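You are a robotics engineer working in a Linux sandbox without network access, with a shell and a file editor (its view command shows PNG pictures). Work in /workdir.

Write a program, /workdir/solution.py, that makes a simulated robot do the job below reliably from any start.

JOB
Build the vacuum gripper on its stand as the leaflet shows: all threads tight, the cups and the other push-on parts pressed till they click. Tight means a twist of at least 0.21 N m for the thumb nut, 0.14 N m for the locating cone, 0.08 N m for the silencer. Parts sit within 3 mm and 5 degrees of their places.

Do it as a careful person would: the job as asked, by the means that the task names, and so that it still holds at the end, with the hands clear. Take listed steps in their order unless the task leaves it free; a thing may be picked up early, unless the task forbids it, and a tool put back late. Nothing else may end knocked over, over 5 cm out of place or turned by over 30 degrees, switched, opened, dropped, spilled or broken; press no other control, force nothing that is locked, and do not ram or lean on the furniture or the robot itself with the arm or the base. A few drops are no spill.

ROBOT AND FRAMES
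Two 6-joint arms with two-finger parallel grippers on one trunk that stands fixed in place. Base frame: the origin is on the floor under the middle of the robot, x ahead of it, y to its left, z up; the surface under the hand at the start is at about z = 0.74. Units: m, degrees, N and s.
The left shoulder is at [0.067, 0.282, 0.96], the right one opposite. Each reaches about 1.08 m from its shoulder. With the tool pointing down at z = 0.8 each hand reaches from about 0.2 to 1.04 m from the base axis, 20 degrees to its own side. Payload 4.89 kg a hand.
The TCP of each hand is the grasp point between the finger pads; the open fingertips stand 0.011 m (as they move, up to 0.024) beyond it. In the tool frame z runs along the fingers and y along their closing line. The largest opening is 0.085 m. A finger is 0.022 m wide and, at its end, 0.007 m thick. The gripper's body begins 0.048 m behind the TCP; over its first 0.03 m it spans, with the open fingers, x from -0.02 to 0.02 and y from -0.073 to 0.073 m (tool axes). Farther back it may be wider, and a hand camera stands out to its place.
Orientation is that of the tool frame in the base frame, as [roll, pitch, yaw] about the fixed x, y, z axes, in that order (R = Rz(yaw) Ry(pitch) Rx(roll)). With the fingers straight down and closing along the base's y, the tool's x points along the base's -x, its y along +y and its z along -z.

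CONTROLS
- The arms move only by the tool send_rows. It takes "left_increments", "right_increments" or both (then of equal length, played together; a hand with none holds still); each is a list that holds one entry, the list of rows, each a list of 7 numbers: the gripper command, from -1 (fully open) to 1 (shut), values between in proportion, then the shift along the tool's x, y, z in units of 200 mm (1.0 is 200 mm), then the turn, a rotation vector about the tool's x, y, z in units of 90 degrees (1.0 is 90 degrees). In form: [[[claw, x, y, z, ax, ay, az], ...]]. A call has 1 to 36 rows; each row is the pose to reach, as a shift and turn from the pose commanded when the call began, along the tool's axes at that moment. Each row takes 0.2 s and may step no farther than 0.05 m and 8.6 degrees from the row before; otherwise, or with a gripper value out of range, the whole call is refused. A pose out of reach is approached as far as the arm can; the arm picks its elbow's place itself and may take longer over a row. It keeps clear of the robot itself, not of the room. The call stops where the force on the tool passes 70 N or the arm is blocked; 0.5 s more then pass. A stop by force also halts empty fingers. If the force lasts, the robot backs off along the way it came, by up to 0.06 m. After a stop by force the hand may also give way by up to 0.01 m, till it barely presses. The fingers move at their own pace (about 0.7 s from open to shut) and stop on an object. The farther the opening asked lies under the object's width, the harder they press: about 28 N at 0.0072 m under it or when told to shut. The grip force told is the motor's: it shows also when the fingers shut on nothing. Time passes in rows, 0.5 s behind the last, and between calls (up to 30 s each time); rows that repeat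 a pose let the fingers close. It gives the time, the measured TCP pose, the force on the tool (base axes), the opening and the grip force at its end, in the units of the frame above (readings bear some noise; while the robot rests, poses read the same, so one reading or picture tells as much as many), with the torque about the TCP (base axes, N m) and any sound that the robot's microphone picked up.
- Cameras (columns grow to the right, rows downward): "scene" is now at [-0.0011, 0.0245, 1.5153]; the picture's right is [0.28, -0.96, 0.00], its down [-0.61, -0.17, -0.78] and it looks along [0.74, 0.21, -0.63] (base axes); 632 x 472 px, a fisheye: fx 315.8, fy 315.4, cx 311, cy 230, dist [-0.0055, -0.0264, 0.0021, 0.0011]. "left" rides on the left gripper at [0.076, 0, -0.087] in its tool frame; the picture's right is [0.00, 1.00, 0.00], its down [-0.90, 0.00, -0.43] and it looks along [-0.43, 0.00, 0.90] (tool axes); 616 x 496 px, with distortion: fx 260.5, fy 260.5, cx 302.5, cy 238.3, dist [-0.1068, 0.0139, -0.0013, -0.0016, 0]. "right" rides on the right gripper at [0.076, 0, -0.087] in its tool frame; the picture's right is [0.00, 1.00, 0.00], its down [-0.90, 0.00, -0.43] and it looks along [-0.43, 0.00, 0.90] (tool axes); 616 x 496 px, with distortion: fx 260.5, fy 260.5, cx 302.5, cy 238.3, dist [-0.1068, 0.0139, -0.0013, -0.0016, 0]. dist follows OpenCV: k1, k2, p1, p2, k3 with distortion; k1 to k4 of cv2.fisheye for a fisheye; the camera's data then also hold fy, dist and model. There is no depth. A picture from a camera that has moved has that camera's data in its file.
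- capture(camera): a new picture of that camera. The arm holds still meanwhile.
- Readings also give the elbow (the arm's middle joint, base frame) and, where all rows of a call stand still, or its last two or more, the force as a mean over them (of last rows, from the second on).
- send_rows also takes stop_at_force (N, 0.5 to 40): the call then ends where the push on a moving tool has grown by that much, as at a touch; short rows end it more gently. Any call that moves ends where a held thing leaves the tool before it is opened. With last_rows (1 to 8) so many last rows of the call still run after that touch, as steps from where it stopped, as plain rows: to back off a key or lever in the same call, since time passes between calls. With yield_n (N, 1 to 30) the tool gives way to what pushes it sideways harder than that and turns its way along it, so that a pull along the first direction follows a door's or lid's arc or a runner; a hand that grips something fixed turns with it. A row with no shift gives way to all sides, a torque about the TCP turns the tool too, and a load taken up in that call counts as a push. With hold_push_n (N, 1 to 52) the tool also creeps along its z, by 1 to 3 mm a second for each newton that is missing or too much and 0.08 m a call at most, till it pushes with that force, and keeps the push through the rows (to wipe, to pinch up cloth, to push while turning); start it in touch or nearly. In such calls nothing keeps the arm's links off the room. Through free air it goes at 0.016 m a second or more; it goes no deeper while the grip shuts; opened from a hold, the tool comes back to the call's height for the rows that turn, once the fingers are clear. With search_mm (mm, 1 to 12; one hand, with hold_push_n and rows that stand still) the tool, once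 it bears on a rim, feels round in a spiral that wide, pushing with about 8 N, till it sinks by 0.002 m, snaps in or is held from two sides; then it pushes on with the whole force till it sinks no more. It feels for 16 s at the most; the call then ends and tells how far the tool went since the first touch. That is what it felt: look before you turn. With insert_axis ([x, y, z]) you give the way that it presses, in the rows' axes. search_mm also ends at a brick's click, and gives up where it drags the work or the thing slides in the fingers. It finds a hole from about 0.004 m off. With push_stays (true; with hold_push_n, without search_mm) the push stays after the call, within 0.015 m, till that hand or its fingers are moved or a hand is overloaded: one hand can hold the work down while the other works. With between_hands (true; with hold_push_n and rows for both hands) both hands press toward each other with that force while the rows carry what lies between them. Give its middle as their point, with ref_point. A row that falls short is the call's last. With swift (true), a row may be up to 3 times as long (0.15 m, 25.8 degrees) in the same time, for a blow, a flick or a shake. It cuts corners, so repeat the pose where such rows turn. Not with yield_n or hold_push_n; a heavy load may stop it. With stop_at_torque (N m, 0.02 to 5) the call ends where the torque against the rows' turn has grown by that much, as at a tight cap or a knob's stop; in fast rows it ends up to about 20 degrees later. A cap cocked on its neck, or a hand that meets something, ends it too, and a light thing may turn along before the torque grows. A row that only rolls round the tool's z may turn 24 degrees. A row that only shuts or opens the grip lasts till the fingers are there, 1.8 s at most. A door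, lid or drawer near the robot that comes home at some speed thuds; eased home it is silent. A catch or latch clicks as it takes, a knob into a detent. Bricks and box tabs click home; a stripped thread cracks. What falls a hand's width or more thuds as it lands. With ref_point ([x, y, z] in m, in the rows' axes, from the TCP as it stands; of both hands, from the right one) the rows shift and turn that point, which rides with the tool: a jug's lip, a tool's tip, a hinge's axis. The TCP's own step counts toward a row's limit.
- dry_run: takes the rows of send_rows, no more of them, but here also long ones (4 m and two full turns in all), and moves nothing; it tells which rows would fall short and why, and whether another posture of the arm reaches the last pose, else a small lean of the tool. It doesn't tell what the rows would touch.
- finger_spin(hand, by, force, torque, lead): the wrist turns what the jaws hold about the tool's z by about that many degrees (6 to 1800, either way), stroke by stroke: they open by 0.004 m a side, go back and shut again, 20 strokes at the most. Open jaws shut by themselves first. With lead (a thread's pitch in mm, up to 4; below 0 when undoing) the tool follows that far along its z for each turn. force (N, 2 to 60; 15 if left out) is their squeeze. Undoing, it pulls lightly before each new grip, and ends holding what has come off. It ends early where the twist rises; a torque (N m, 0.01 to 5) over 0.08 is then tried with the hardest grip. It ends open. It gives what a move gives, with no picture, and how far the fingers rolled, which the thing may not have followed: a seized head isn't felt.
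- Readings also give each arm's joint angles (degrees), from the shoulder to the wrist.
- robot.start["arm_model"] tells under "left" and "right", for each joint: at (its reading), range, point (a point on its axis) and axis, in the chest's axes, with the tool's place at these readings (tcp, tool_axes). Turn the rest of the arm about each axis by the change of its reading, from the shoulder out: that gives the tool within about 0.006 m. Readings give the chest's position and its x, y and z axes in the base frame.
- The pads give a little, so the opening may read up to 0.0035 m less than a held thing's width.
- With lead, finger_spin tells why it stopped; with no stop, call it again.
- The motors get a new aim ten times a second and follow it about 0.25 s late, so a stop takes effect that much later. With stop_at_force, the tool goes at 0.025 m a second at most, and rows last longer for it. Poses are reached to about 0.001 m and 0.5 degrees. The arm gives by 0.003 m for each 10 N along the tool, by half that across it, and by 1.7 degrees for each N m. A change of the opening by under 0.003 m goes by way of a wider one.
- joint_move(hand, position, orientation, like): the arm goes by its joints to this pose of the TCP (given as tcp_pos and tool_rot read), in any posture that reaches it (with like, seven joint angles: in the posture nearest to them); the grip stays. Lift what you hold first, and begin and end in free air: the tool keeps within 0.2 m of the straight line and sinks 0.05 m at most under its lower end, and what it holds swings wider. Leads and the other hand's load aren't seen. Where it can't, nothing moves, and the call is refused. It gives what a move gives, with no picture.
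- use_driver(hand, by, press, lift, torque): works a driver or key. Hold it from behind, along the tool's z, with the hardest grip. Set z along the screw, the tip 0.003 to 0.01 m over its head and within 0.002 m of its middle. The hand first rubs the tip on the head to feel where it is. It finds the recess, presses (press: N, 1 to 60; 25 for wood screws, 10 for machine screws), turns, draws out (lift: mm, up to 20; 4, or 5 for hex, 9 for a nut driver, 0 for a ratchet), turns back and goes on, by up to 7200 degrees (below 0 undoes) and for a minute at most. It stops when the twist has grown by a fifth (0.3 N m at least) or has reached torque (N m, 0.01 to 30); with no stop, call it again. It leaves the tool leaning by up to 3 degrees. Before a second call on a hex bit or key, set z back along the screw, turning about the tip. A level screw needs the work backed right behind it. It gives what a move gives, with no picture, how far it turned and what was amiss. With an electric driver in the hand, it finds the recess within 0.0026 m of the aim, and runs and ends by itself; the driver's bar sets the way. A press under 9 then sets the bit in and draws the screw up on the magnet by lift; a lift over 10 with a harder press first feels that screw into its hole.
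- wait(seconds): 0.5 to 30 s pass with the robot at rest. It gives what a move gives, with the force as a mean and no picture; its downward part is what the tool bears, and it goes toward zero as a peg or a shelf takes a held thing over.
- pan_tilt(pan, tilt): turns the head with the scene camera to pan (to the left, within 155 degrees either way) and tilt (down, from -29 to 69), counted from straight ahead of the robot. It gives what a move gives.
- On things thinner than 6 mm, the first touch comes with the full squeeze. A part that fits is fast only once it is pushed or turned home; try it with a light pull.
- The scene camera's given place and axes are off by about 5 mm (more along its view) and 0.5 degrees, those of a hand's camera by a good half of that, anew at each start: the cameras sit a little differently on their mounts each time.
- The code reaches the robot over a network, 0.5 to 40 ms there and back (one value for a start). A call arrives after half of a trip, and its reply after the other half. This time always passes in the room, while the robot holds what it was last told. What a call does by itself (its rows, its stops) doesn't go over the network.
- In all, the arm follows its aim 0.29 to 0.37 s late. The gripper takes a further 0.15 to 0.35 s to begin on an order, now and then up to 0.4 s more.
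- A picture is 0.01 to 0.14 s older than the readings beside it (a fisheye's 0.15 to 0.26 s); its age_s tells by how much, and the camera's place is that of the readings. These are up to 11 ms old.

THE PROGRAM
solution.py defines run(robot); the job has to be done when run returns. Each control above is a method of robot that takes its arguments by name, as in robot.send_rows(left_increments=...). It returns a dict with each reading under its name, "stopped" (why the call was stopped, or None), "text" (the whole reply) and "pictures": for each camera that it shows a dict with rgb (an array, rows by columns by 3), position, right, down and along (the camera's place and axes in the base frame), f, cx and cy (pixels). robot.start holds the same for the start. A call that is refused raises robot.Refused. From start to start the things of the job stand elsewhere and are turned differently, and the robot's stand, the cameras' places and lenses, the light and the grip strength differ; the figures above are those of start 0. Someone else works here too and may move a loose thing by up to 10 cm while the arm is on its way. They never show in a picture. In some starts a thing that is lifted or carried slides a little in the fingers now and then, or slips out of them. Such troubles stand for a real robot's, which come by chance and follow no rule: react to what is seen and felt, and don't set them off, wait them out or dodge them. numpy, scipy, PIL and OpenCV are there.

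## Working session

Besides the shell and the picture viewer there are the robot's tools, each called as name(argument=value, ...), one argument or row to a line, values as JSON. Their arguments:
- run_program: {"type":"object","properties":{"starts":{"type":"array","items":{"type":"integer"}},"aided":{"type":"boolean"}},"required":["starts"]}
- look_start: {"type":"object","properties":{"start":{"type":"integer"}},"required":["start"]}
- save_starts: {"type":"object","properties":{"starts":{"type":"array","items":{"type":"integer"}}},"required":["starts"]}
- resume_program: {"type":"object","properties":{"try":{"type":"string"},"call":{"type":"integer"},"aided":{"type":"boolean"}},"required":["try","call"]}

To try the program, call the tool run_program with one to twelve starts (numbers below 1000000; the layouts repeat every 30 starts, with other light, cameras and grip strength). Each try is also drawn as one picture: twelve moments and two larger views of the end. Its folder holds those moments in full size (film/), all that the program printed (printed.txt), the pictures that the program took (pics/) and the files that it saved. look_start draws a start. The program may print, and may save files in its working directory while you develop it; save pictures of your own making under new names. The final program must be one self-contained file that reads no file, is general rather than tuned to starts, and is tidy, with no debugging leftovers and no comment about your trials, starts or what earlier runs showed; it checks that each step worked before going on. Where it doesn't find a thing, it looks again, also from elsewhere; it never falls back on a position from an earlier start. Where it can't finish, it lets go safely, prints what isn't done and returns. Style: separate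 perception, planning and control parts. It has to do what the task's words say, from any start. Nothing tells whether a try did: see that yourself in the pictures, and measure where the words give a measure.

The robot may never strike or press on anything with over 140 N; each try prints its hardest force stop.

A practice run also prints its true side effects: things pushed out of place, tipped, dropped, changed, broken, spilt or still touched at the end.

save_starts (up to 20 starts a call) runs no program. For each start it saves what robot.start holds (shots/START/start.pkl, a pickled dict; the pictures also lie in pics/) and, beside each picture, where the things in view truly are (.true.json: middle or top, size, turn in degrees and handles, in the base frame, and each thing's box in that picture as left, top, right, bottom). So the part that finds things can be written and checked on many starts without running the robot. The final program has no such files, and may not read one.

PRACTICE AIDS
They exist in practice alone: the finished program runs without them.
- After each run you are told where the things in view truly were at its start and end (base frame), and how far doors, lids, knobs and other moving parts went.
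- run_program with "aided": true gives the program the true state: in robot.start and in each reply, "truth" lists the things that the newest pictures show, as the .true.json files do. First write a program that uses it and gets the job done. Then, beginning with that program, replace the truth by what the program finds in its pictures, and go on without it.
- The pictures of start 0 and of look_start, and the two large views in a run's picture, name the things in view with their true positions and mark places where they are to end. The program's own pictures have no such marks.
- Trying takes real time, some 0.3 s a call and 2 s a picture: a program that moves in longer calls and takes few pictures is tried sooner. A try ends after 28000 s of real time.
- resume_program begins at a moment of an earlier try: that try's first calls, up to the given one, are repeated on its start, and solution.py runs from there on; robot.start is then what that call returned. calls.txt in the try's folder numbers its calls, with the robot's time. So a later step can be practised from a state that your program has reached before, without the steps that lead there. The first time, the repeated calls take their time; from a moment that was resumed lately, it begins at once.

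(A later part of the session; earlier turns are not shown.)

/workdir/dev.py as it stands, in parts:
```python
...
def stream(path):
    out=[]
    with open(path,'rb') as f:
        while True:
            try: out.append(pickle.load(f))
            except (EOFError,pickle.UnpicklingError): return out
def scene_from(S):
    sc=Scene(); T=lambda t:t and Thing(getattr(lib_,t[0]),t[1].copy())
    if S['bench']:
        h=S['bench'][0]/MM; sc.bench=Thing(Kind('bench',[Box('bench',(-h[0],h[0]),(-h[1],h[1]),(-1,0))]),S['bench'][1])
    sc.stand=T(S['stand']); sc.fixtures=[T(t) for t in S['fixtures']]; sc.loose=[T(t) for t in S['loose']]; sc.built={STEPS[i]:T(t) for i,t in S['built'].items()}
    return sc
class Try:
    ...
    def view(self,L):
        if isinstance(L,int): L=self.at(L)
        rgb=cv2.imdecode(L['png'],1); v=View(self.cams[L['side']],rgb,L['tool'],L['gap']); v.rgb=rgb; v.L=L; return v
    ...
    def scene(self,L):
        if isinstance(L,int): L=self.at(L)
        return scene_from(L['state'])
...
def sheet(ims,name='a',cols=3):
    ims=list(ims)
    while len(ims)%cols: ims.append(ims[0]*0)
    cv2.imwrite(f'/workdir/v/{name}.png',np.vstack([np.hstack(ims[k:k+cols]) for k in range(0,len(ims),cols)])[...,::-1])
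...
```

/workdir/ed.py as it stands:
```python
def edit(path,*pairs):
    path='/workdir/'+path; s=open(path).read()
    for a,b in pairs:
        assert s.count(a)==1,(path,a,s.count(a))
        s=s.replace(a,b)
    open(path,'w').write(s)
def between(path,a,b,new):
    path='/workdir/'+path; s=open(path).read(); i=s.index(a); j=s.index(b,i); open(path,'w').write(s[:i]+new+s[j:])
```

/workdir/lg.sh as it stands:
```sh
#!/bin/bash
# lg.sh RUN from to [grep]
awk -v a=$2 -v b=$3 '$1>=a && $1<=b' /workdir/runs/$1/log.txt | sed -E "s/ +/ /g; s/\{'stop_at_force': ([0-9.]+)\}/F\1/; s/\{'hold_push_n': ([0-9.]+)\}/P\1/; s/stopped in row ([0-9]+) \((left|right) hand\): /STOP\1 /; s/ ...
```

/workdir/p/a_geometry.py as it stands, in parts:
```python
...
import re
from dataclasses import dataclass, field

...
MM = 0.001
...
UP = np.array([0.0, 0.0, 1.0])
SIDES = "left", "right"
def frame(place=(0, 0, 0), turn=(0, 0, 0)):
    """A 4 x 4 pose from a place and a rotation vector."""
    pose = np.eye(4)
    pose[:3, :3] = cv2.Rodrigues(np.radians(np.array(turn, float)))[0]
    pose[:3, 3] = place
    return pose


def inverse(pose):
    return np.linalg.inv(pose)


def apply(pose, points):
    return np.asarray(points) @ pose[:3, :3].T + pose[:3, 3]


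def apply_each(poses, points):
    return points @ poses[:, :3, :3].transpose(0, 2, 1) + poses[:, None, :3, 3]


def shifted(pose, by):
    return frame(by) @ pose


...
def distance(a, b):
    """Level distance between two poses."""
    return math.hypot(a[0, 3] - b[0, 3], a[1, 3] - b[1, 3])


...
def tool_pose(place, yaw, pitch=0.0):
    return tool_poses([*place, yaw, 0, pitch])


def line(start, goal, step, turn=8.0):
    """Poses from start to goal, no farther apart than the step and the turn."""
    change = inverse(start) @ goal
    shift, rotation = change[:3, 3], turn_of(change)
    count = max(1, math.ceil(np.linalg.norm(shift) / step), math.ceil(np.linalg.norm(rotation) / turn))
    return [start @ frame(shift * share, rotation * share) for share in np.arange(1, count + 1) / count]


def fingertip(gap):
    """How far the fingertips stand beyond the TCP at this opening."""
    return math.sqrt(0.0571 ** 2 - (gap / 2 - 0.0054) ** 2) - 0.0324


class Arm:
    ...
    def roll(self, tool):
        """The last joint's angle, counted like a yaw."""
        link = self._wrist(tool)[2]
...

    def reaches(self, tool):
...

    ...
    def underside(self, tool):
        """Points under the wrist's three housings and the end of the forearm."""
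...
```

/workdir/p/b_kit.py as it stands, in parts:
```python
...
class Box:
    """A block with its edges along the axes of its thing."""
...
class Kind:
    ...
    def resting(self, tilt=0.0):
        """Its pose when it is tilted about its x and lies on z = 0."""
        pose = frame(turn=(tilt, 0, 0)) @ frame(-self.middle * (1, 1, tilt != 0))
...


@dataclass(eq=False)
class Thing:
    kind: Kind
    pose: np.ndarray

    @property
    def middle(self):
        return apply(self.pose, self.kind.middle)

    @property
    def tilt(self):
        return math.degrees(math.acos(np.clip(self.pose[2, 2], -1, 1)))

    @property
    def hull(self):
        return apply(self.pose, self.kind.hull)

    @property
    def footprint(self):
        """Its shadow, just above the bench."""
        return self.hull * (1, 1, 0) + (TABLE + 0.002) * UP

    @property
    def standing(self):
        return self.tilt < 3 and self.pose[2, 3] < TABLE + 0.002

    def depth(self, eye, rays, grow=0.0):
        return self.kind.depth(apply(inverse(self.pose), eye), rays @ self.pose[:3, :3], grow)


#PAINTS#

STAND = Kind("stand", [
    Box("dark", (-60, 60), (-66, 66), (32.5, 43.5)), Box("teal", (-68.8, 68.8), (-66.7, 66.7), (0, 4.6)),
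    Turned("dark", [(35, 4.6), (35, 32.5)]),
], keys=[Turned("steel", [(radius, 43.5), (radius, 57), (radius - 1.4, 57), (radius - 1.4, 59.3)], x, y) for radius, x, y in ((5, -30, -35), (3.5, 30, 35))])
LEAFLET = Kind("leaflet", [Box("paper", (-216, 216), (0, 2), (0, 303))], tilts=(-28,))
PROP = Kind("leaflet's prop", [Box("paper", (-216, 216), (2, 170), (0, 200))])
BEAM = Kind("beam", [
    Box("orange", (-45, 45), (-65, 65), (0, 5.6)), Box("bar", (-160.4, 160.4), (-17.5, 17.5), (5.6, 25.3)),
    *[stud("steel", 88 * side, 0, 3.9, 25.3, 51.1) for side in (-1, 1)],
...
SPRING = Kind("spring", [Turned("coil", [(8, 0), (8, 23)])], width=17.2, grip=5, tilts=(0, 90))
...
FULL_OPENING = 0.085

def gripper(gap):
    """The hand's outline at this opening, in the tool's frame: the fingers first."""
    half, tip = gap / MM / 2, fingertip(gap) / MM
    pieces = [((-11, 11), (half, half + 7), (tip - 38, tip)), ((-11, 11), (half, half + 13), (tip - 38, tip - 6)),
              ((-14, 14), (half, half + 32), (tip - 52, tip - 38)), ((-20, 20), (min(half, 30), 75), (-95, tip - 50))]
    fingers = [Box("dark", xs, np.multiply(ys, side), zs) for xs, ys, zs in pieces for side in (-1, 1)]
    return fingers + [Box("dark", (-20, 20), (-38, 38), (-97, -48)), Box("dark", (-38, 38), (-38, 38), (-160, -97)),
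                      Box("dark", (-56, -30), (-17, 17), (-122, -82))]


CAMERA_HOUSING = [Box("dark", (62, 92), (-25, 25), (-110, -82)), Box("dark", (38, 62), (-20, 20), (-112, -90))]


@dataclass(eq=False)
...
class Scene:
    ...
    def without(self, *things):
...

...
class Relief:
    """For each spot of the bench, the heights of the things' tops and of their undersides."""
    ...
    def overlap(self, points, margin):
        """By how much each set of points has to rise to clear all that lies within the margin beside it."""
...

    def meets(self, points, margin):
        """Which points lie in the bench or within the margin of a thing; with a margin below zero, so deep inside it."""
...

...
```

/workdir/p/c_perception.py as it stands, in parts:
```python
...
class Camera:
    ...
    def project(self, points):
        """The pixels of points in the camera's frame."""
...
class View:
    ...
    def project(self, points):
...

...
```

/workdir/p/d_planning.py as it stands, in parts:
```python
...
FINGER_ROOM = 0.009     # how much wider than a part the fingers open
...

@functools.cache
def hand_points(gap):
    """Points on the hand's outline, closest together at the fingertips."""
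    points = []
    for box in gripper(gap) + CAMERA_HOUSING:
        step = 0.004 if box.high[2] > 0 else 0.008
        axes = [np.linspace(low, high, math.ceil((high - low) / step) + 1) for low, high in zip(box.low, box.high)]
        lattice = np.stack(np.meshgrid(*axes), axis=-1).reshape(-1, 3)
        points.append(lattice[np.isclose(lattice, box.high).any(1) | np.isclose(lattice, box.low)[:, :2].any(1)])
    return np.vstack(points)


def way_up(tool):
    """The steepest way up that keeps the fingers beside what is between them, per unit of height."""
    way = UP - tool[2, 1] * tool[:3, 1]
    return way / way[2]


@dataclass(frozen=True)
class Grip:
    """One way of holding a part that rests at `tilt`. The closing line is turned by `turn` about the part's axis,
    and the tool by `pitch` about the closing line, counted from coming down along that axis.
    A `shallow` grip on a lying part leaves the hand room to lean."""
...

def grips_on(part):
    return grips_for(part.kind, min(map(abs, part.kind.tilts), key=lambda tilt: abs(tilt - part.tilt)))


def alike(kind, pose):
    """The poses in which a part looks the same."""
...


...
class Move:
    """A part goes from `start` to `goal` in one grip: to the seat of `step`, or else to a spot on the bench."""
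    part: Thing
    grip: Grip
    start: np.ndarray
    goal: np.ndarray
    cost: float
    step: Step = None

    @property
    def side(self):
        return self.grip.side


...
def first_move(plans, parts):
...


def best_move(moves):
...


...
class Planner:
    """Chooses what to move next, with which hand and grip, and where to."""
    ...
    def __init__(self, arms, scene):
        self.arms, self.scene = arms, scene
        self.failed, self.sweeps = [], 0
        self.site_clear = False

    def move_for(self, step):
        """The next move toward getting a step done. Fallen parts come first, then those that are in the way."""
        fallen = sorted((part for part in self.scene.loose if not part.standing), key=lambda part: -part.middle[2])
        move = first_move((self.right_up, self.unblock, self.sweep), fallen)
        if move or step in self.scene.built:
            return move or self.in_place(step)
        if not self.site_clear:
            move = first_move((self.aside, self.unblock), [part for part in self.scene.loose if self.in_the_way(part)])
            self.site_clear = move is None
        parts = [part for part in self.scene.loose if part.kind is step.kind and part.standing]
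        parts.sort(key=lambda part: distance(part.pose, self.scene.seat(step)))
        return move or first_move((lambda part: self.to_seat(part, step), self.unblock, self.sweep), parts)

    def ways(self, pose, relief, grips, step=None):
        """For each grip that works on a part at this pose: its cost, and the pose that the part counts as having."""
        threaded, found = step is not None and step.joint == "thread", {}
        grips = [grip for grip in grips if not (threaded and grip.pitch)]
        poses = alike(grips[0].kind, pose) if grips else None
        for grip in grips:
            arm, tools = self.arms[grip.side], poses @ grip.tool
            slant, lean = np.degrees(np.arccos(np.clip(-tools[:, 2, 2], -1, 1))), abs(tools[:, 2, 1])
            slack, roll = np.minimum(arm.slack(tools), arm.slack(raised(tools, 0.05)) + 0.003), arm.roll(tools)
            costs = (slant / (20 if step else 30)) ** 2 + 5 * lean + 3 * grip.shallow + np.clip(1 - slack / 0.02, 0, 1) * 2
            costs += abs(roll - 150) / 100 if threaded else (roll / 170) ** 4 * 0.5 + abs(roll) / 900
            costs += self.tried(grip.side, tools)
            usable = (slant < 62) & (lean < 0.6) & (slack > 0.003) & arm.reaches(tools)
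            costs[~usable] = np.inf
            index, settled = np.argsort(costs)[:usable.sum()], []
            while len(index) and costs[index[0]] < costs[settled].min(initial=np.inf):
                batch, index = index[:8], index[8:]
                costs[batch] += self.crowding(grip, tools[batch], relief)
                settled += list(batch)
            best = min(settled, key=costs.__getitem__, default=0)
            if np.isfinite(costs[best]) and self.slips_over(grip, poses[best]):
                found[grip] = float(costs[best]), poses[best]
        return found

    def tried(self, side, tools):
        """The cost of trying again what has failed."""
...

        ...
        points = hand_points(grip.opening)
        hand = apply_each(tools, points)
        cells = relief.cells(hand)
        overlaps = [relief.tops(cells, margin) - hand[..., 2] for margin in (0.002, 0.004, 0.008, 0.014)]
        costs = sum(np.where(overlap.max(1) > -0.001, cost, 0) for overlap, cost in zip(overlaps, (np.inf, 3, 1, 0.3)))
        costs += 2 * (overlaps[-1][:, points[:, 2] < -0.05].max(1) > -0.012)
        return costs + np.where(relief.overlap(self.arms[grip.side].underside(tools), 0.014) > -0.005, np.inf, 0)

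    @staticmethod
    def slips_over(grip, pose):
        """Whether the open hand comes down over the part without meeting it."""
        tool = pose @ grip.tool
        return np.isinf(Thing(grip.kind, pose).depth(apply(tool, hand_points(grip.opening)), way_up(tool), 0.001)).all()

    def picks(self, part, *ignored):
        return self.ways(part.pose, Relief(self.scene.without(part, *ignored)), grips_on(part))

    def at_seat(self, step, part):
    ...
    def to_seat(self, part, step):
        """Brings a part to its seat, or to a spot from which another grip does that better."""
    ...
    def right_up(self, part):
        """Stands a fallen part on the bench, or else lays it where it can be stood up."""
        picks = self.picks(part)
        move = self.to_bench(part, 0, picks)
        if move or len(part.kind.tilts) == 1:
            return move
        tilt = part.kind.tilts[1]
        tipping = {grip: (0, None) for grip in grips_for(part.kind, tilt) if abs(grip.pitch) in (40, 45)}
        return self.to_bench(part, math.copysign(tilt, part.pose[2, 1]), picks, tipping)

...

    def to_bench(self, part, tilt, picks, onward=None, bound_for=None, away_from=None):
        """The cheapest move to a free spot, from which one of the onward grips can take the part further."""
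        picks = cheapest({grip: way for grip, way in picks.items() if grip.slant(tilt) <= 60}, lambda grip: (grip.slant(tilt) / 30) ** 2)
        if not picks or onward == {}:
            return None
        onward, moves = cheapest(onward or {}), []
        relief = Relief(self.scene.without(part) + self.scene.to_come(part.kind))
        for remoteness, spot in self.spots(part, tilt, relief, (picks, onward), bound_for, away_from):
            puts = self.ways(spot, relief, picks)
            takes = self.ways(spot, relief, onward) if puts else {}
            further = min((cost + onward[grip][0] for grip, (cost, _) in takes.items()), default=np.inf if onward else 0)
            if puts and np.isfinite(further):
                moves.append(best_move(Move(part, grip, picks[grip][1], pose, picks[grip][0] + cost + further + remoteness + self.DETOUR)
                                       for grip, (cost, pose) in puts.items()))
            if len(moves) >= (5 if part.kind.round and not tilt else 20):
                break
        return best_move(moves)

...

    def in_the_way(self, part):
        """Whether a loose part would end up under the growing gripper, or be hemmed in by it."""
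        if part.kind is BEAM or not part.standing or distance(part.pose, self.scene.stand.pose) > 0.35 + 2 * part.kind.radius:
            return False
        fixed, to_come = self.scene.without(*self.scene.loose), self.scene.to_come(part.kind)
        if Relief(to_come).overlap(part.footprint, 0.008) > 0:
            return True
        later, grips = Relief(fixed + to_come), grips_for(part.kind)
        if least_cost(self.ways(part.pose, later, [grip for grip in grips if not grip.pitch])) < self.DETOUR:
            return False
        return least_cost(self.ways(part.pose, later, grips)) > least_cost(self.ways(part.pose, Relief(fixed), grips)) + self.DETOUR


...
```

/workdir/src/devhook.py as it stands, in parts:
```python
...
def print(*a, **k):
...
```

```bash
cd /workdir && W=120 ./lg.sh 029_start84 1570 1622 | awk 'NR<=8 || NR%3==0' ; echo ...; W=120 ./lg.sh 029_start84 1760 1803 | awk 'NR<=8 || NR%3==0'; for f in runs/02[89]_start*/log.txt; do echo -n "$f " | sed 's/runs.//; s/.log.txt//'; grep -E "\. [lr] 1 " $f | grep -v "{" | awk '{for(i=1;i<=NF;i++) if($i=="N" && $(i-1)>26 && $(i-1)<29 && $(i+1)>15) {if($(i+1)>m[$4]) m[$4]=$(i+1)}} END{print "l",m["l"],"r",m["r"]}'; done | paste - - - -
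```

```text
1570 2752.1 . r 1 {'yield_n': 1} [854.6 -37.6 859.2] f [0.7 -0.4 -0.2] m 0.18 g 27.9 N 23.5
1571 2753.0 . r 1 {'yield_n': 1} [854.6 -37.6 859.2] f [-0.2 0.2 -0.1] m 0.15 g 27.9 N 22.6
1572 2753.8 . r 1 {'yield_n': 1} [854.6 -37.6 859.2] f [0.5 0.1 -0.7] m 0.17 g 27.9 N 23.2
1573 2754.7 . r 1 {'yield_n': 1} [854.6 -37.6 859.2] f [0.4 0.3 0.4] m 0.12 g 27.9 N 23.2
1574 2755.6 . r 1 {'yield_n': 1} [854.7 -37.6 859.2] f [0.8 0.0 0.9] m 0.02 g 27.5 N 22.2
1575 2756.5 . r 1 {'yield_n': 1} [854.7 -37.5 859.2] f [-0.2 0.7 0.0] m 0.07 g 27.5 N 22.1
1576 2757.3 . r 1 {'yield_n': 1} [854.7 -37.5 859.2] f [-1.0 -0.8 0.5] m 0.11 g 27.5 N 22.1
1577 2758.2 . r 1 {'yield_n': 1} [854.7 -37.5 859.2] f [0.1 0.1 0.3] m 0.2 g 27.5 N 22.5
1578 2759.1 . r 1 {'yield_n': 1} [854.7 -37.5 859.2] f [0.6 -0.6 -0.2] m 0.19 g 28.3 N 22.2
1581 2761.7 . r 1 {'yield_n': 1} [854.7 -37.4 859.2] f [1.1 0.5 0.4] m 0.08 g 28.3 N 23.0
1584 2765.7 . r 1 [854.4 -37.5 859.8] f [-0.4 0.0 0.6] m -0.02 g 36.8 N 0.1
1586 2768.1 . r 1 {'yield_n': 1} [854.6 -37.6 859. ] f [0.7 -0.2 -0.6] m 0.09 g 28.3 N 22.3
1589 2770.7 . r 1 {'yield_n': 1} [854.6 -37.6 859. ] f [-0.1 -0.6 0.5] m 0.23 g 27.3 N 23.0
1592 2773.3 . r 1 {'yield_n': 1} [854.7 -37.6 858.9] f [-0.2 -0.5 -1.1] m 0.16 g 27.8 N 23.0
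1595 2775.9 . r 1 {'yield_n': 1} [854.8 -37.7 858.9] f [-0.5 -0.8 0.6] m 0.05 g 27.5 N 22.9
1598 2778.5 . r 1 {'yield_n': 1} [854.8 -37.7 858.9] f [0.2 -1.4 0.2] m 0.22 g 27.5 N 23.0
1601 2781.2 . r 1 {'yield_n': 1} [854.8 -37.7 858.9] f [0.5 -1.2 0.6] m 0.14 g 28.0 N 22.8
1604 2785.3 . r 1 [854.6 -37.2 859.3] f [-0.5 0.7 0.9] m -0.03 g 37.0 N 0.0
1606 2787.6 . r 1 {'yield_n': 1} [854.6 -37.6 859.3] f [0.8 -1.1 0.7] m 0.1 g 28.0 N 23.4
1609 2790.2 . r 1 {'yield_n': 1} [854.5 -37.6 859.3] f [0.4 0.5 -0.5] m 0.2 g 27.6 N 22.5
1612 2792.8 . r 1 {'yield_n': 1} [854.5 -37.6 859.3] f [-0.7 0.2 -0.6] m 0.2 g 27.9 N 22.6
1615 2795.5 . r 1 {'yield_n': 1} [854.6 -37.6 859.3] f [-0.7 -0.4 0.1] m 0.05 g 27.9 N 23.0
1618 2798.1 . r 1 {'yield_n': 1} [854.6 -37.5 859.3] f [0.7 0.8 -0.4] m 0.23 g 27.9 N 22.8
1621 2800.7 . r 1 {'yield_n': 1} [854.6 -37.5 859.3] f [-0.5 -0.4 -0.6] m 0.14 g 28.1 N 22.6
1622 2802.0 . r 1 [854.6 -37.5 859.3] f [-1.0 1.4 -1.1] m 0.02 g 36.9 N 0.0
...
1760 3018.1 . r 1 [854.3 -37.8 854.7] f [0.2 0.7 0.8] m 0.0 g 27.9 N 23.0
1760 3018.1 tighten
1761 3019.0 . r 1 {'yield_n': 1} [854.3 -37.9 854.6] f [0.9 -1.5 3.0] m 0.18 g 27.9 N 23.0
1762 3019.9 . r 1 {'yield_n': 1} [854.2 -37.9 854.5] f [-0.9 0.5 -1.0] m 0.14 g 27.9 N 22.9
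1763 3020.8 . r 1 {'yield_n': 1} [854.2 -37.9 854.5] f [0.2 0.4 1.4] m 0.12 g 27.9 N 22.7
1764 3021.6 . r 1 {'yield_n': 1} [854.1 -37.9 854.5] f [0.1 -0.1 0.4] m 0.12 g 27.3 N 22.5
1765 3022.5 . r 1 {'yield_n': 1} [854.1 -37.9 854.5] f [0.2 -0.6 0.2] m 0.22 g 27.3 N 22.5
1766 3023.4 . r 1 {'yield_n': 1} [854.1 -38. 854.5] f [0.0 -0.6 0.0] m 0.29 g 27.3 N 22.7
1767 3024.2 . r 1 {'yield_n': 1} [854.1 -38. 854.5] f [0.1 -0.8 0.8] m 0.27 g 27.3 N 22.7
1770 3026.8 . r 1 {'yield_n': 1} [854.3 -38.2 854.4] f [0.6 -0.9 -0.8] m 0.14 g 27.9 N 22.5
1773 3029.5 . r 1 {'yield_n': 1} [854.2 -37.9 854.4] f [0.2 0.0 1.2] m 0.17 g 27.4 N 23.0
1776 3032.1 . r 1 {'yield_n': 1} [854. -37.9 854.4] f [-0.3 -0.7 -0.3] m 0.2 g 28.1 N 22.5
1779 3036.3 . r 1 [854.4 -36.9 854.3] f [1.2 -0.6 0.1] m 0.03 g 37.0 N 0.0
1781 3038.7 . r 1 {'yield_n': 1} [854.4 -37.8 854.6] f [-0.7 -0.9 -0.1] m 0.19 g 28.0 N 22.8
1784 3041.3 . r 1 {'yield_n': 1} [854.4 -37.9 854.6] f [0.0 -0.5 -0.3] m 0.12 g 27.6 N 22.4
1787 3043.9 . r 1 {'yield_n': 1} [854.3 -38. 854.5] f [0.1 -0.6 0.6] m 0.26 g 27.6 N 23.1
1790 3046.5 . r 1 {'yield_n': 1} [854. -37.9 854.5] f [0.6 0.6 0.2] m 0.12 g 27.8 N 22.5
1793 3049.1 . r 1 {'yield_n': 1} [853.9 -37.9 854.5] f [0.2 -0.5 0.3] m 0.12 g 27.4 N 23.2
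1796 3051.8 . r 1 {'yield_n': 1} [854.3 -38.4 854.4] f [1.0 -1.4 -0.5] m 0.15 g 28.1 N 22.7
1798 3054.1 inspect
1800 3055.1 STEP left thumb nut cpu 277
1801 3061.2 . r 4 [854. -38. 940.2] f [-0.7 0.0 -0.1] m -0.02 g 36.8 N 0.0
1803 3067.6 . r 5 [ 448.1 -598.6 1046. ] f [-0.1 -0.3 0.5] m -0.01 g 36.8 N 0.0
028_start76 l 34.5 r 34.2	028_start77 l 30.3 r 30.6	028_start78 l 33.8 r 34.4	028_start79 l 37.0 r 37.5
028_start80 l 37.2 r 37.5	028_start81 l 32.3 r 32.2	028_start82 l 39.1 r 39.0	028_start83 l 41.4 r 41.0
029_start84 l  r 23.4	029_start85 l 31.5 r 31.4	029_start86 l 22.0 r 	029_start87 l 40.2 r 39.7
029_start88 l 43.1 r 42.3	029_start89 l 42.2 r 42.1	029_start90 l 29.4 r 29.1	029_start91 l 31.5 r 31.5
029_start92 l 24.9 r 	029_start93 l 39.3 r 39.7	029_start94 l 26.0 r 	029_start96 l  r 
```

```bash
cd /workdir && cp -r p p_ctx8a && cat > /tmp/h.py <<'EOF'
import sys; sys.path.insert(0,'/workdir')
from dev import *
T=Try('028_start80'); ims=[]
want=[0.085,0.045,0.027,0.017]
for g in want:
    L=min(T.looks,key=lambda L:abs(L['gap']-g)); v=T.view(L); gap=L['gap']; half,tip=gap/MM/2,fingertip(gap)/MM
    im=np.clip(cv2.resize(v.rgb,None,fx=1.5,fy=1.5).astype(float)**.6*11,0,255).astype(np.uint8)
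    phi=math.radians(40.5)-math.asin((half-5.4)/57.1)
    A=(30.6+31.5*math.cos(phi)+4.1*math.sin(phi),-83.1+31.5*math.sin(phi)-4.1*math.cos(phi)); B=(half+25.2,tip-50.7)
    def poly(P,x,c):
        for s in (-1,1):
            Q=np.vstack([np.linspace(a,b,12) for a,b in zip(P,P[1:])]); W=apply(v.tool,np.c_[np.full(len(Q),x),Q[:,0]*s,Q[:,1]]*MM)
            loc=apply(inverse(v.pose),W); ok=(loc[:,2]>.01)&(abs(loc[:,:2]).max(1)<1.8*loc[:,2])
            cv2.polylines(im,[(v.project(W[ok])*1.5).astype(np.int32)],False,c,1,cv2.LINE_AA)
    for x,c in ((13.5,(255,0,255)),(-13.5,(0,255,255))):
        poly([(half,tip),(half+7,tip),(half+13,tip-6),(half+13,tip-38),(B[0]+6.5,B[1]+6.5),(B[0]+6.5,B[1]),(A[0]+6.5,A[1])],x,c)
    poly([(half+32,tip-38),(half+32,tip-50),(75,tip-50),(75,-95)],20,(255,255,0))
    cv2.putText(im,'%.0f'%(gap*1000),(10,300),0,1,(255,255,255),2); ims.append(im[250:])
sheet(ims,'a',2)
EOF
python /tmp/h.py
```

```text
(no output)
```

View /workdir/v/a.png

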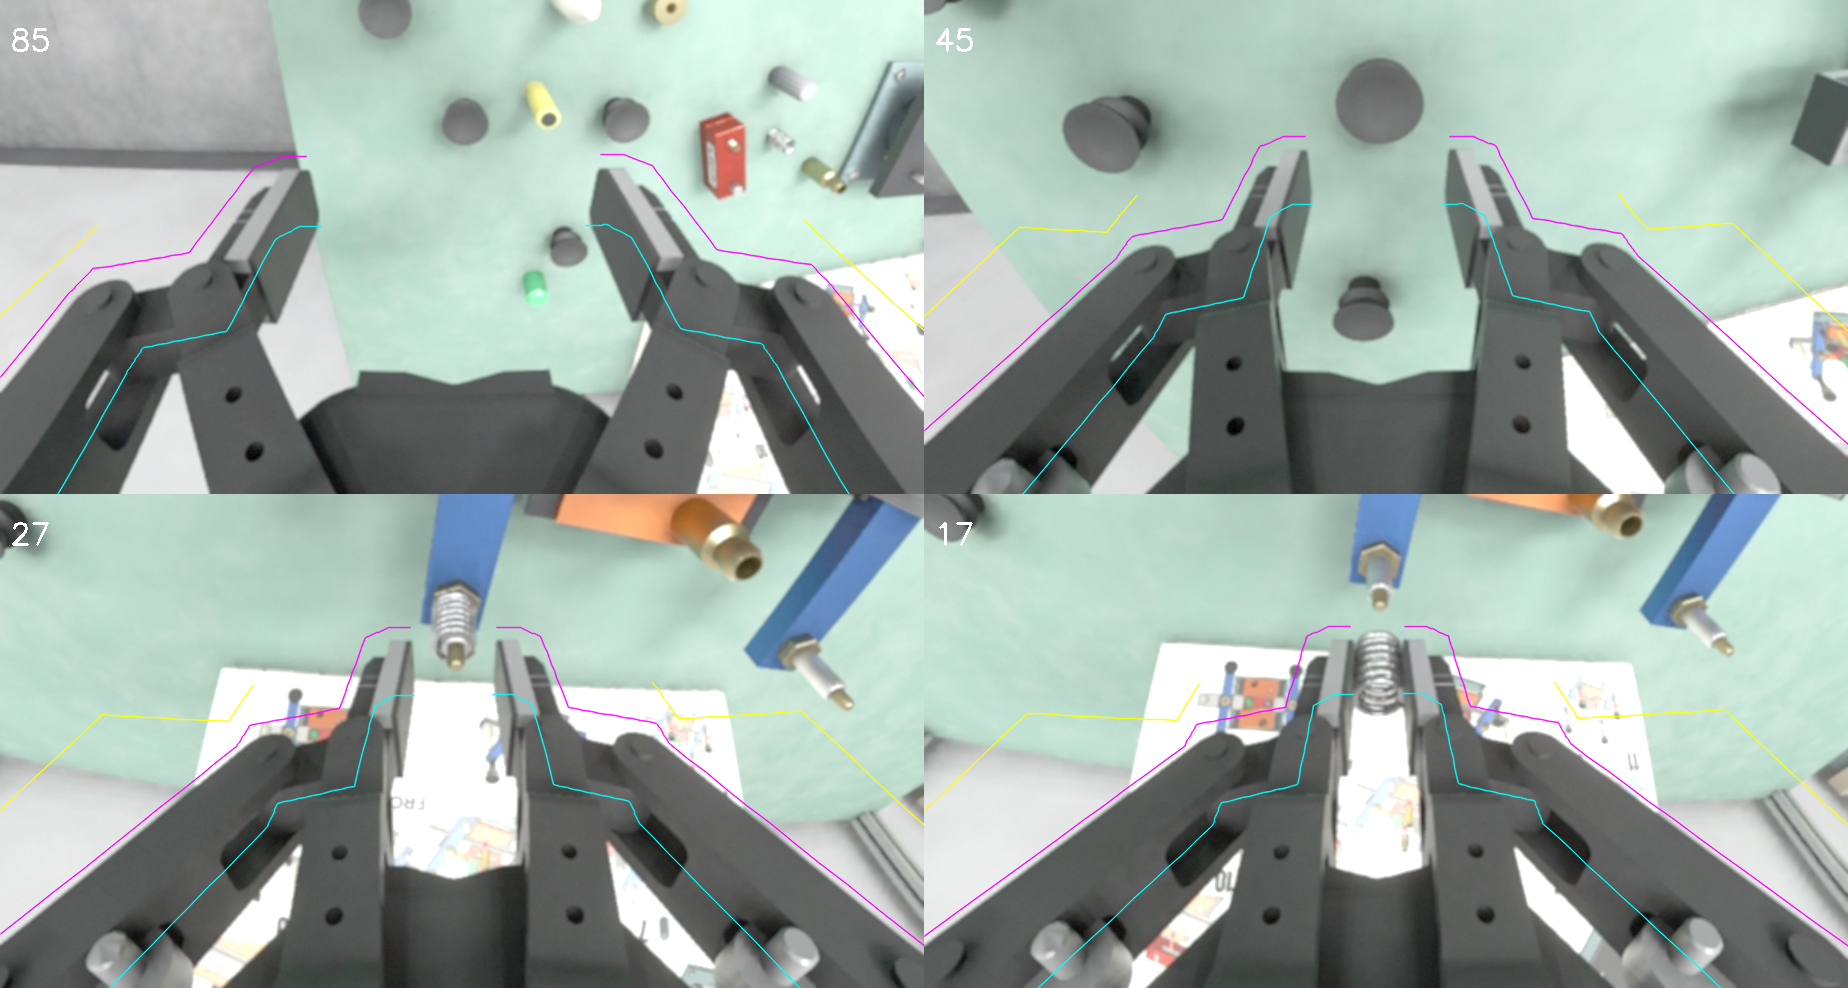

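```bash
cd /workdir && cat ed.py && cat > /tmp/e2.py <<'EOF'
from ed import *
between('p/b_kit.py','def gripper(gap):','CAMERA_HOUSING =','''def gripper(gap):
    """The hand's outline at this opening, in the tool's frame."""
    half, tip = gap / MM / 2, fingertip(gap) / MM
    pieces = [(11, (half, half + 7), (tip - 38, tip)), (11, (half, half + 13), (tip - 38, tip - 6)),
              (14, (half, half + 32), (tip - 52, tip - 38)), (20, (min(half, 20), half + 14), (-95, tip - 50))]
    widths, fronts = np.linspace(half + 32, max(half + 32, 63 + half / 4), 4), np.linspace(tip - 50, -63, 4)
    pieces += [(15, (half, width), (-95, front)) for width, front in zip(widths[1:], fronts)]
    fingers = [Box("dark", (-x, x), np.multiply(ys, side), zs) for x, ys, zs in pieces for side in (-1, 1)]
    return fingers + [Box("dark", (-20, 20), (-38, 38), (-97, -48)), Box("dark", (-38, 38), (-38, 38), (-160, -97)),
                      Box("dark", (-56, -30), (-17, 17), (-122, -82))]


''')
between('p/d_planning.py','@functools.cache\ndef hand_points','def way_up','''@functools.cache
def hand_points(gap):
    """Points on the hand's outline, closest together at the fingertips."""
    boxes, points = gripper(gap) + CAMERA_HOUSING, []
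    for box in boxes:
        step = 0.004 if box.high[2] > 0 else 0.008
        axes = [np.linspace(low, high, math.ceil((high - low) / step) + 1) for low, high in zip(box.low, box.high)]
        lattice = np.stack(np.meshgrid(*axes), axis=-1).reshape(-1, 3)
        lattice = lattice[np.isclose(lattice, box.high).any(1) | np.isclose(lattice, box.low)[:, :2].any(1)]
        covered = [((lattice > other.low - 1e-6) & (lattice < other.high + 1e-6)).all(1) for other in boxes[:len(points)]]
        points.append(lattice[~np.any([np.zeros(len(lattice)), *covered], axis=0)])
    return np.vstack(points)


''')
between('p/d_planning.py','@dataclass(frozen=True)\nclass Grip','def grips_on','''@dataclass(eq=False)
class Grip:
    """One way of holding a part: the pads are `width` apart, and `tool` is the tool's pose in the part's frame."""
    kind: Kind
    side: str
    width: float
    tool: np.ndarray

    @property
    def opening(self):
        return min(self.width + FINGER_ROOM, FULL_OPENING)

    def slant(self, tilt=0):
        """How far the tool is from upright, at the least, while the part rests at this tilt."""
        return round(math.degrees(math.acos(min(-(rests(self.kind, tilt)[:, 2] @ self.tool[:, 2]).min(), 1))))


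def deep_hold(kind, tilt, width, turn, pitch):
    """The tool in the frame of a part that rests at `tilt`, with the fingertips just clear of the bench. The closing line
    is turned by `turn` about the part's axis, and the tool by `pitch` about the closing line."""
    tip = fingertip(width)
    tool = tool_pose((0, 0, 0), turn, pitch) @ frame((0, 0, 0.008 - tip))
    corners = apply(tool, [(x, 0, tip) for x in (-0.011, 0.011)])
    foot = max(kind.grip - 0.004, 0.003) if tilt else kind.grip
    along = (foot - corners[:, 2].min() if abs(pitch) <= 90 else kind.high[2] - 0.005 - corners[:, 2].max()) * UP
    down = tool_pose((0, 0, 0), turn, math.copysign(min(tilt, 90), pitch))[:3, 2]
    too_deep = ((corners + along) @ down).max() - (kind.hull @ down).max() + 0.0025
    return shifted(tool, along - max(too_deep, 0) * down)


@functools.cache
def grips_for(kind, tilt=0):
    """The sure grips on a part that rests in the open."""
    turns = (0,) if kind.round else (90, 270) if tilt else (0, 180)
    width = 2 * kind.high[0] if 90 in turns else kind.width
    pitches = [pitch for pitch in range(-175, 181, 5) if abs(abs(pitch) - tilt) <= 60 and width < FULL_OPENING - 0.004]
    return [Grip(kind, side, width, deep_hold(kind, tilt, width, turn, pitch)) for side in SIDES for turn in turns for pitch in pitches]


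def pinches(kind, chance, count=12000):
    """Random ways to get a piece of a part between the pads: each width, with the tool's poses in the part's frame and their costs."""
    for solid, axis in itertools.product(kind.solids, range(3)):
        size, turned = solid.high - solid.low, isinstance(solid, Turned)
        width = kind.width if kind.round and axis < 2 else size[axis]
        if size.max() < 0.02 or width > 0.072:
            continue
        spread = 0.28 * size * (np.arange(3) != axis) * (not turned, not turned, 1)
        contacts = (solid.low + solid.high) / 2 + chance.uniform(-spread, spread, (count, 3))
        spins, pitches, flips = chance.uniform(0, 360 * kind.round, count), chance.uniform(0, 360, count), 180 * chance.integers(2, size=count)
        aside, depth = chance.uniform(-0.006, 0.006, count), chance.uniform(0.004, 0.016, count)
        tools = np.tile(np.eye(4), (count, 1, 1))
        tools[:, :3, :3] = (Rotation.from_rotvec(spins[:, None] * UP, degrees=True).as_matrix() @ np.roll(np.eye(3), axis - 1, axis=0)
                            @ Rotation.from_euler("YZ", np.c_[pitches, flips], degrees=True).as_matrix())
        tools[:, :3, 3] = contacts - aside[:, None] * tools[:, :3, 0] - (fingertip(width) - depth)[:, None] * tools[:, :3, 2]
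        yield width, tools, 40 * np.linalg.norm(contacts - kind.middle, axis=1) + 80 * abs(aside) + 0.012 / depth


''')
edit('p/d_planning.py',
('''@dataclass
class Move:
    """A part goes from `start` to `goal` in one grip: to the seat of `step`, or else to a spot on the bench."""
''','''@functools.cache
def rests(kind, tilt):
    return alike(kind, kind.resting(tilt))


@dataclass
class Move:
    """A part goes from `start` to `goal` in one grip: to the seat of `step`, or else to a spot on the bench.
    The tool comes down on it from above, or else reaches in from `entry`."""
'''),
('''    step: Step = None

''','''    step: Step = None
    entry: np.ndarray = None

'''),
('first_move((self.right_up, self.unblock, self.sweep), fallen)','first_move((self.right_up, self.fetch, self.unblock, self.sweep), fallen)'),
('first_move((self.aside, self.unblock), [','first_move((self.aside, self.unblock, self.fetch), ['),
('self.to_seat(part, step), self.unblock, self.sweep), parts)','self.to_seat(part, step), self.unblock, self.fetch, self.sweep), parts)'),
('not (threaded and grip.pitch)','not (threaded and grip.slant())'),
(' + 3 * grip.shallow',''),
('if abs(grip.pitch) in (40, 45)','if grip.slant() in (40, 45)'),
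('if not grip.pitch]','if not grip.slant()]'),
('''    def to_bench(self''','''    def fetch(self, part):
        """Takes a part out of a nook in whatever grip gets at it, and puts it down in the open: upright if that grip allows."""
        picks, entries = self.nook_picks(part)
        moves = [self.to_bench(part, tilt, picks) for tilt in part.kind.tilts]
        move = moves[0] or best_move(moves)
        return move and replace(move, entry=entries[move.grip])

    def nook_picks(self, part):
        """The pinches that can reach a part along the tool's axis, each with its cost; and their entries."""
        relief, picks, entries = Relief(self.scene.without(part)), {}, {}
        for (width, holds, costs), side in itertools.product(pinches(part.kind, self.chance), SIDES):
            arm, tools, gap = self.arms[side], part.pose @ holds, width + FINGER_ROOM
            index = np.flatnonzero(self.is_free(arm, tools, gap, relief, 0.002))
            index = index[np.argsort(costs[index] + 4 * tools[index, 2, 2])][:300]
            costs = costs[index] + 4 * (1 + tools[index, 2, 2]) + self.tried(side, tools[index])
            costs += sum(cost * ~self.is_free(arm, tools[index], gap, relief, margin) for margin, cost in ((0.004, 3), (0.008, 1)))
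            for order in np.argsort(costs)[:60]:
                grip, tool = Grip(part.kind, side, width, holds[index[order]]), tools[index[order]]
                entry = self.way_in(arm, tool, gap, relief, part.hull) if self.encloses(grip) else None
                if entry is not None:
                    picks[grip], entries[grip] = (costs[order], part.pose), entry
        return picks, entries

    @staticmethod
    def encloses(grip):
        """Whether the hand, open or shut on the part, comes along its axis without meeting it."""
        points = np.vstack([hand_points(gap) for gap in (grip.opening, max(grip.width, 2 * grip.kind.high[1] * grip.kind.round) + 0.002)])
        return np.isinf(grip.kind.depth(apply(grip.tool, points), -grip.tool[:3, 2])).all()

    def way_in(self, arm, tool, gap, relief, load):
        """The pose from which the tool can come in along its axis and draw out a load, and which is open from above."""
        poses = np.array([tool @ frame((0, 0, -back)) for back in np.arange(0, 0.13, 0.008)])
        for pose, free in zip(poses, self.is_free(arm, poses, gap, relief, 0.002)):
            carried = load + (pose - tool)[:3, 3]
            if not free or relief.meets(carried, -0.002).sum() > 0.03 * len(load):
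                return None
            if np.linalg.norm(pose - tool) > 0.03 and relief.overlap(np.vstack([apply(pose, hand_points(gap)), carried]), 0.006) < 0:
                return pose

    @staticmethod
    def is_free(arm, tools, gap, relief, margin):
        """Which poses the hand can take without coming within the margin of anything."""
        free = tools[:, 2, 2] < -0.3
        free[free] = arm.reaches(tools[free])
        for stride in (97, 13, 1):
            free[free] = ~relief.meets(apply_each(tools[free], hand_points(gap)[::stride]), margin).any(1)
        free[free] = relief.overlap(arm.underside(tools[free]), 0.014) < -0.005
        return free

    def to_bench(self'''),
('''        self.failed, self.sweeps = [], 0
''','''        self.failed, self.sweeps = [], 0
        self.chance = np.random.default_rng(4)
'''))
between('p/d_planning.py','    @staticmethod\n    def is_free(arm, tools, relief, from_above','    def in_the_way','')
edit('p/a_geometry.py',('import dataclass, field','import dataclass, field, replace'))
EOF
PYTHONPATH=. python /tmp/e2.py && cat > t10.py <<'EOF'
from dev import *
print(len(hand_points(.03)))
for r in sys.argv[1].split(','):
    T=Try(r if '_' in r else f'029_start{r}'); sc=scene_from(stream(T.run+'/states.pkl')[-1]); pl=Planner(T.arms,sc)
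    odd=[p for p in sc.loose if not p.standing] or sorted([p for p in sc.loose if p.kind is SPRING],key=lambda p:distance(p.pose,sc.stand.pose))[:2]
    for p in odd:
        t0=time.process_time(); n=len(pl.picks(p)); picks,en=pl.nook_picks(p); t1=time.process_time(); m=pl.fetch(p)
        print(r,p.kind.name,np.round((p.middle-sc.stand.pose[:3,3])/MM),'tilt %.0f'%p.tilt,'std',n,'pinches',len(picks),'%.1fs %.1fs'%(t1-t0,time.process_time()-t1),
          m and (m.side,'w%.0f'%(m.grip.width/MM),'cost %.1f'%m.cost,'pick %.1f'%picks.get(m.grip,(min(c for c,_ in picks.values()),))[0],'z',(m.start@m.grip.tool)[:3,2],'y',(m.start@m.grip.tool)[:3,1],'back %.0f'%(np.linalg.norm(m.entry-m.start@m.grip.tool)/MM),'to',round(Thing(p.kind,m.goal).tilt)))
EOF
python t10.py 84,85,86,87,88,90,91,92,93,94,96
```

```text
def edit(path,*pairs):
    path='/workdir/'+path; s=open(path).read()
    for a,b in pairs:
        assert s.count(a)==1,(path,a,s.count(a))
        s=s.replace(a,b)
    open(path,'w').write(s)
def between(path,a,b,new):
    path='/workdir/'+path; s=open(path).read(); i=s.index(a); j=s.index(b,i); open(path,'w').write(s[:i]+new+s[j:])
2058
84 thumb nut [ -19. -139.   10.] tilt 180 std 0 pinches 0 1.0s 0.3s None
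85 spring [80. 16. 12.] tilt 0 std 0 pinches 0 0.3s 0.1s None
85 spring [176.  61.  12.] tilt 0 std 0 pinches 0 0.2s 0.1s None
86 cross arm [-24. -29.  68.] tilt 147 std 0 pinches 111 5.6s 9.0s ('left', 'w26', 'cost 6.9', 'pick 2.5', 'z', array([-0.03, -0.55, -0.83]), 'y', array([ 0.02,  0.83, -0.55]), 'back 32', 'to', 180)
87 silencer [-32.   1.  61.] tilt 90 std 0 pinches 0 0.4s 0.2s None
88 silencer [81. 56. 20.] tilt 180 std 0 pinches 0 0.3s 0.1s None
90 filter [ 46. -61.  62.] tilt 8 std 0 pinches 0 0.3s 0.1s None
91 ejector [200.  55.  15.] tilt 90 std 0 pinches 0 0.3s 0.1s None
92 cross arm [56. 97. 83.] tilt 91 std 0 pinches 228 4.7s 4.2s ('left', 'w13', 'cost 6.1', 'pick 1.6', 'z', array([ 0.08,  0.01, -1.  ]), 'y', array([-0.  , -1.  , -0.01]), 'back 32', 'to', 90)
93 plug [ 24. 105.  22.] tilt 180 std 0 pinches 0 0.3s 0.1s None
94 cross arm [-17. 190.  13.] tilt 90 std 0 pinches 183 4.1s 3.8s ('left', 'w13', 'cost 6.7', 'pick 2.3', 'z', array([ 0.03,  0.  , -1.  ]), 'y', array([-0.06,  1.  , -0.  ]), 'back 72', 'to', 90)
96 cross arm [ -4. -71. 105.] tilt 0 std 0 pinches 173 6.5s 10.6s None
```

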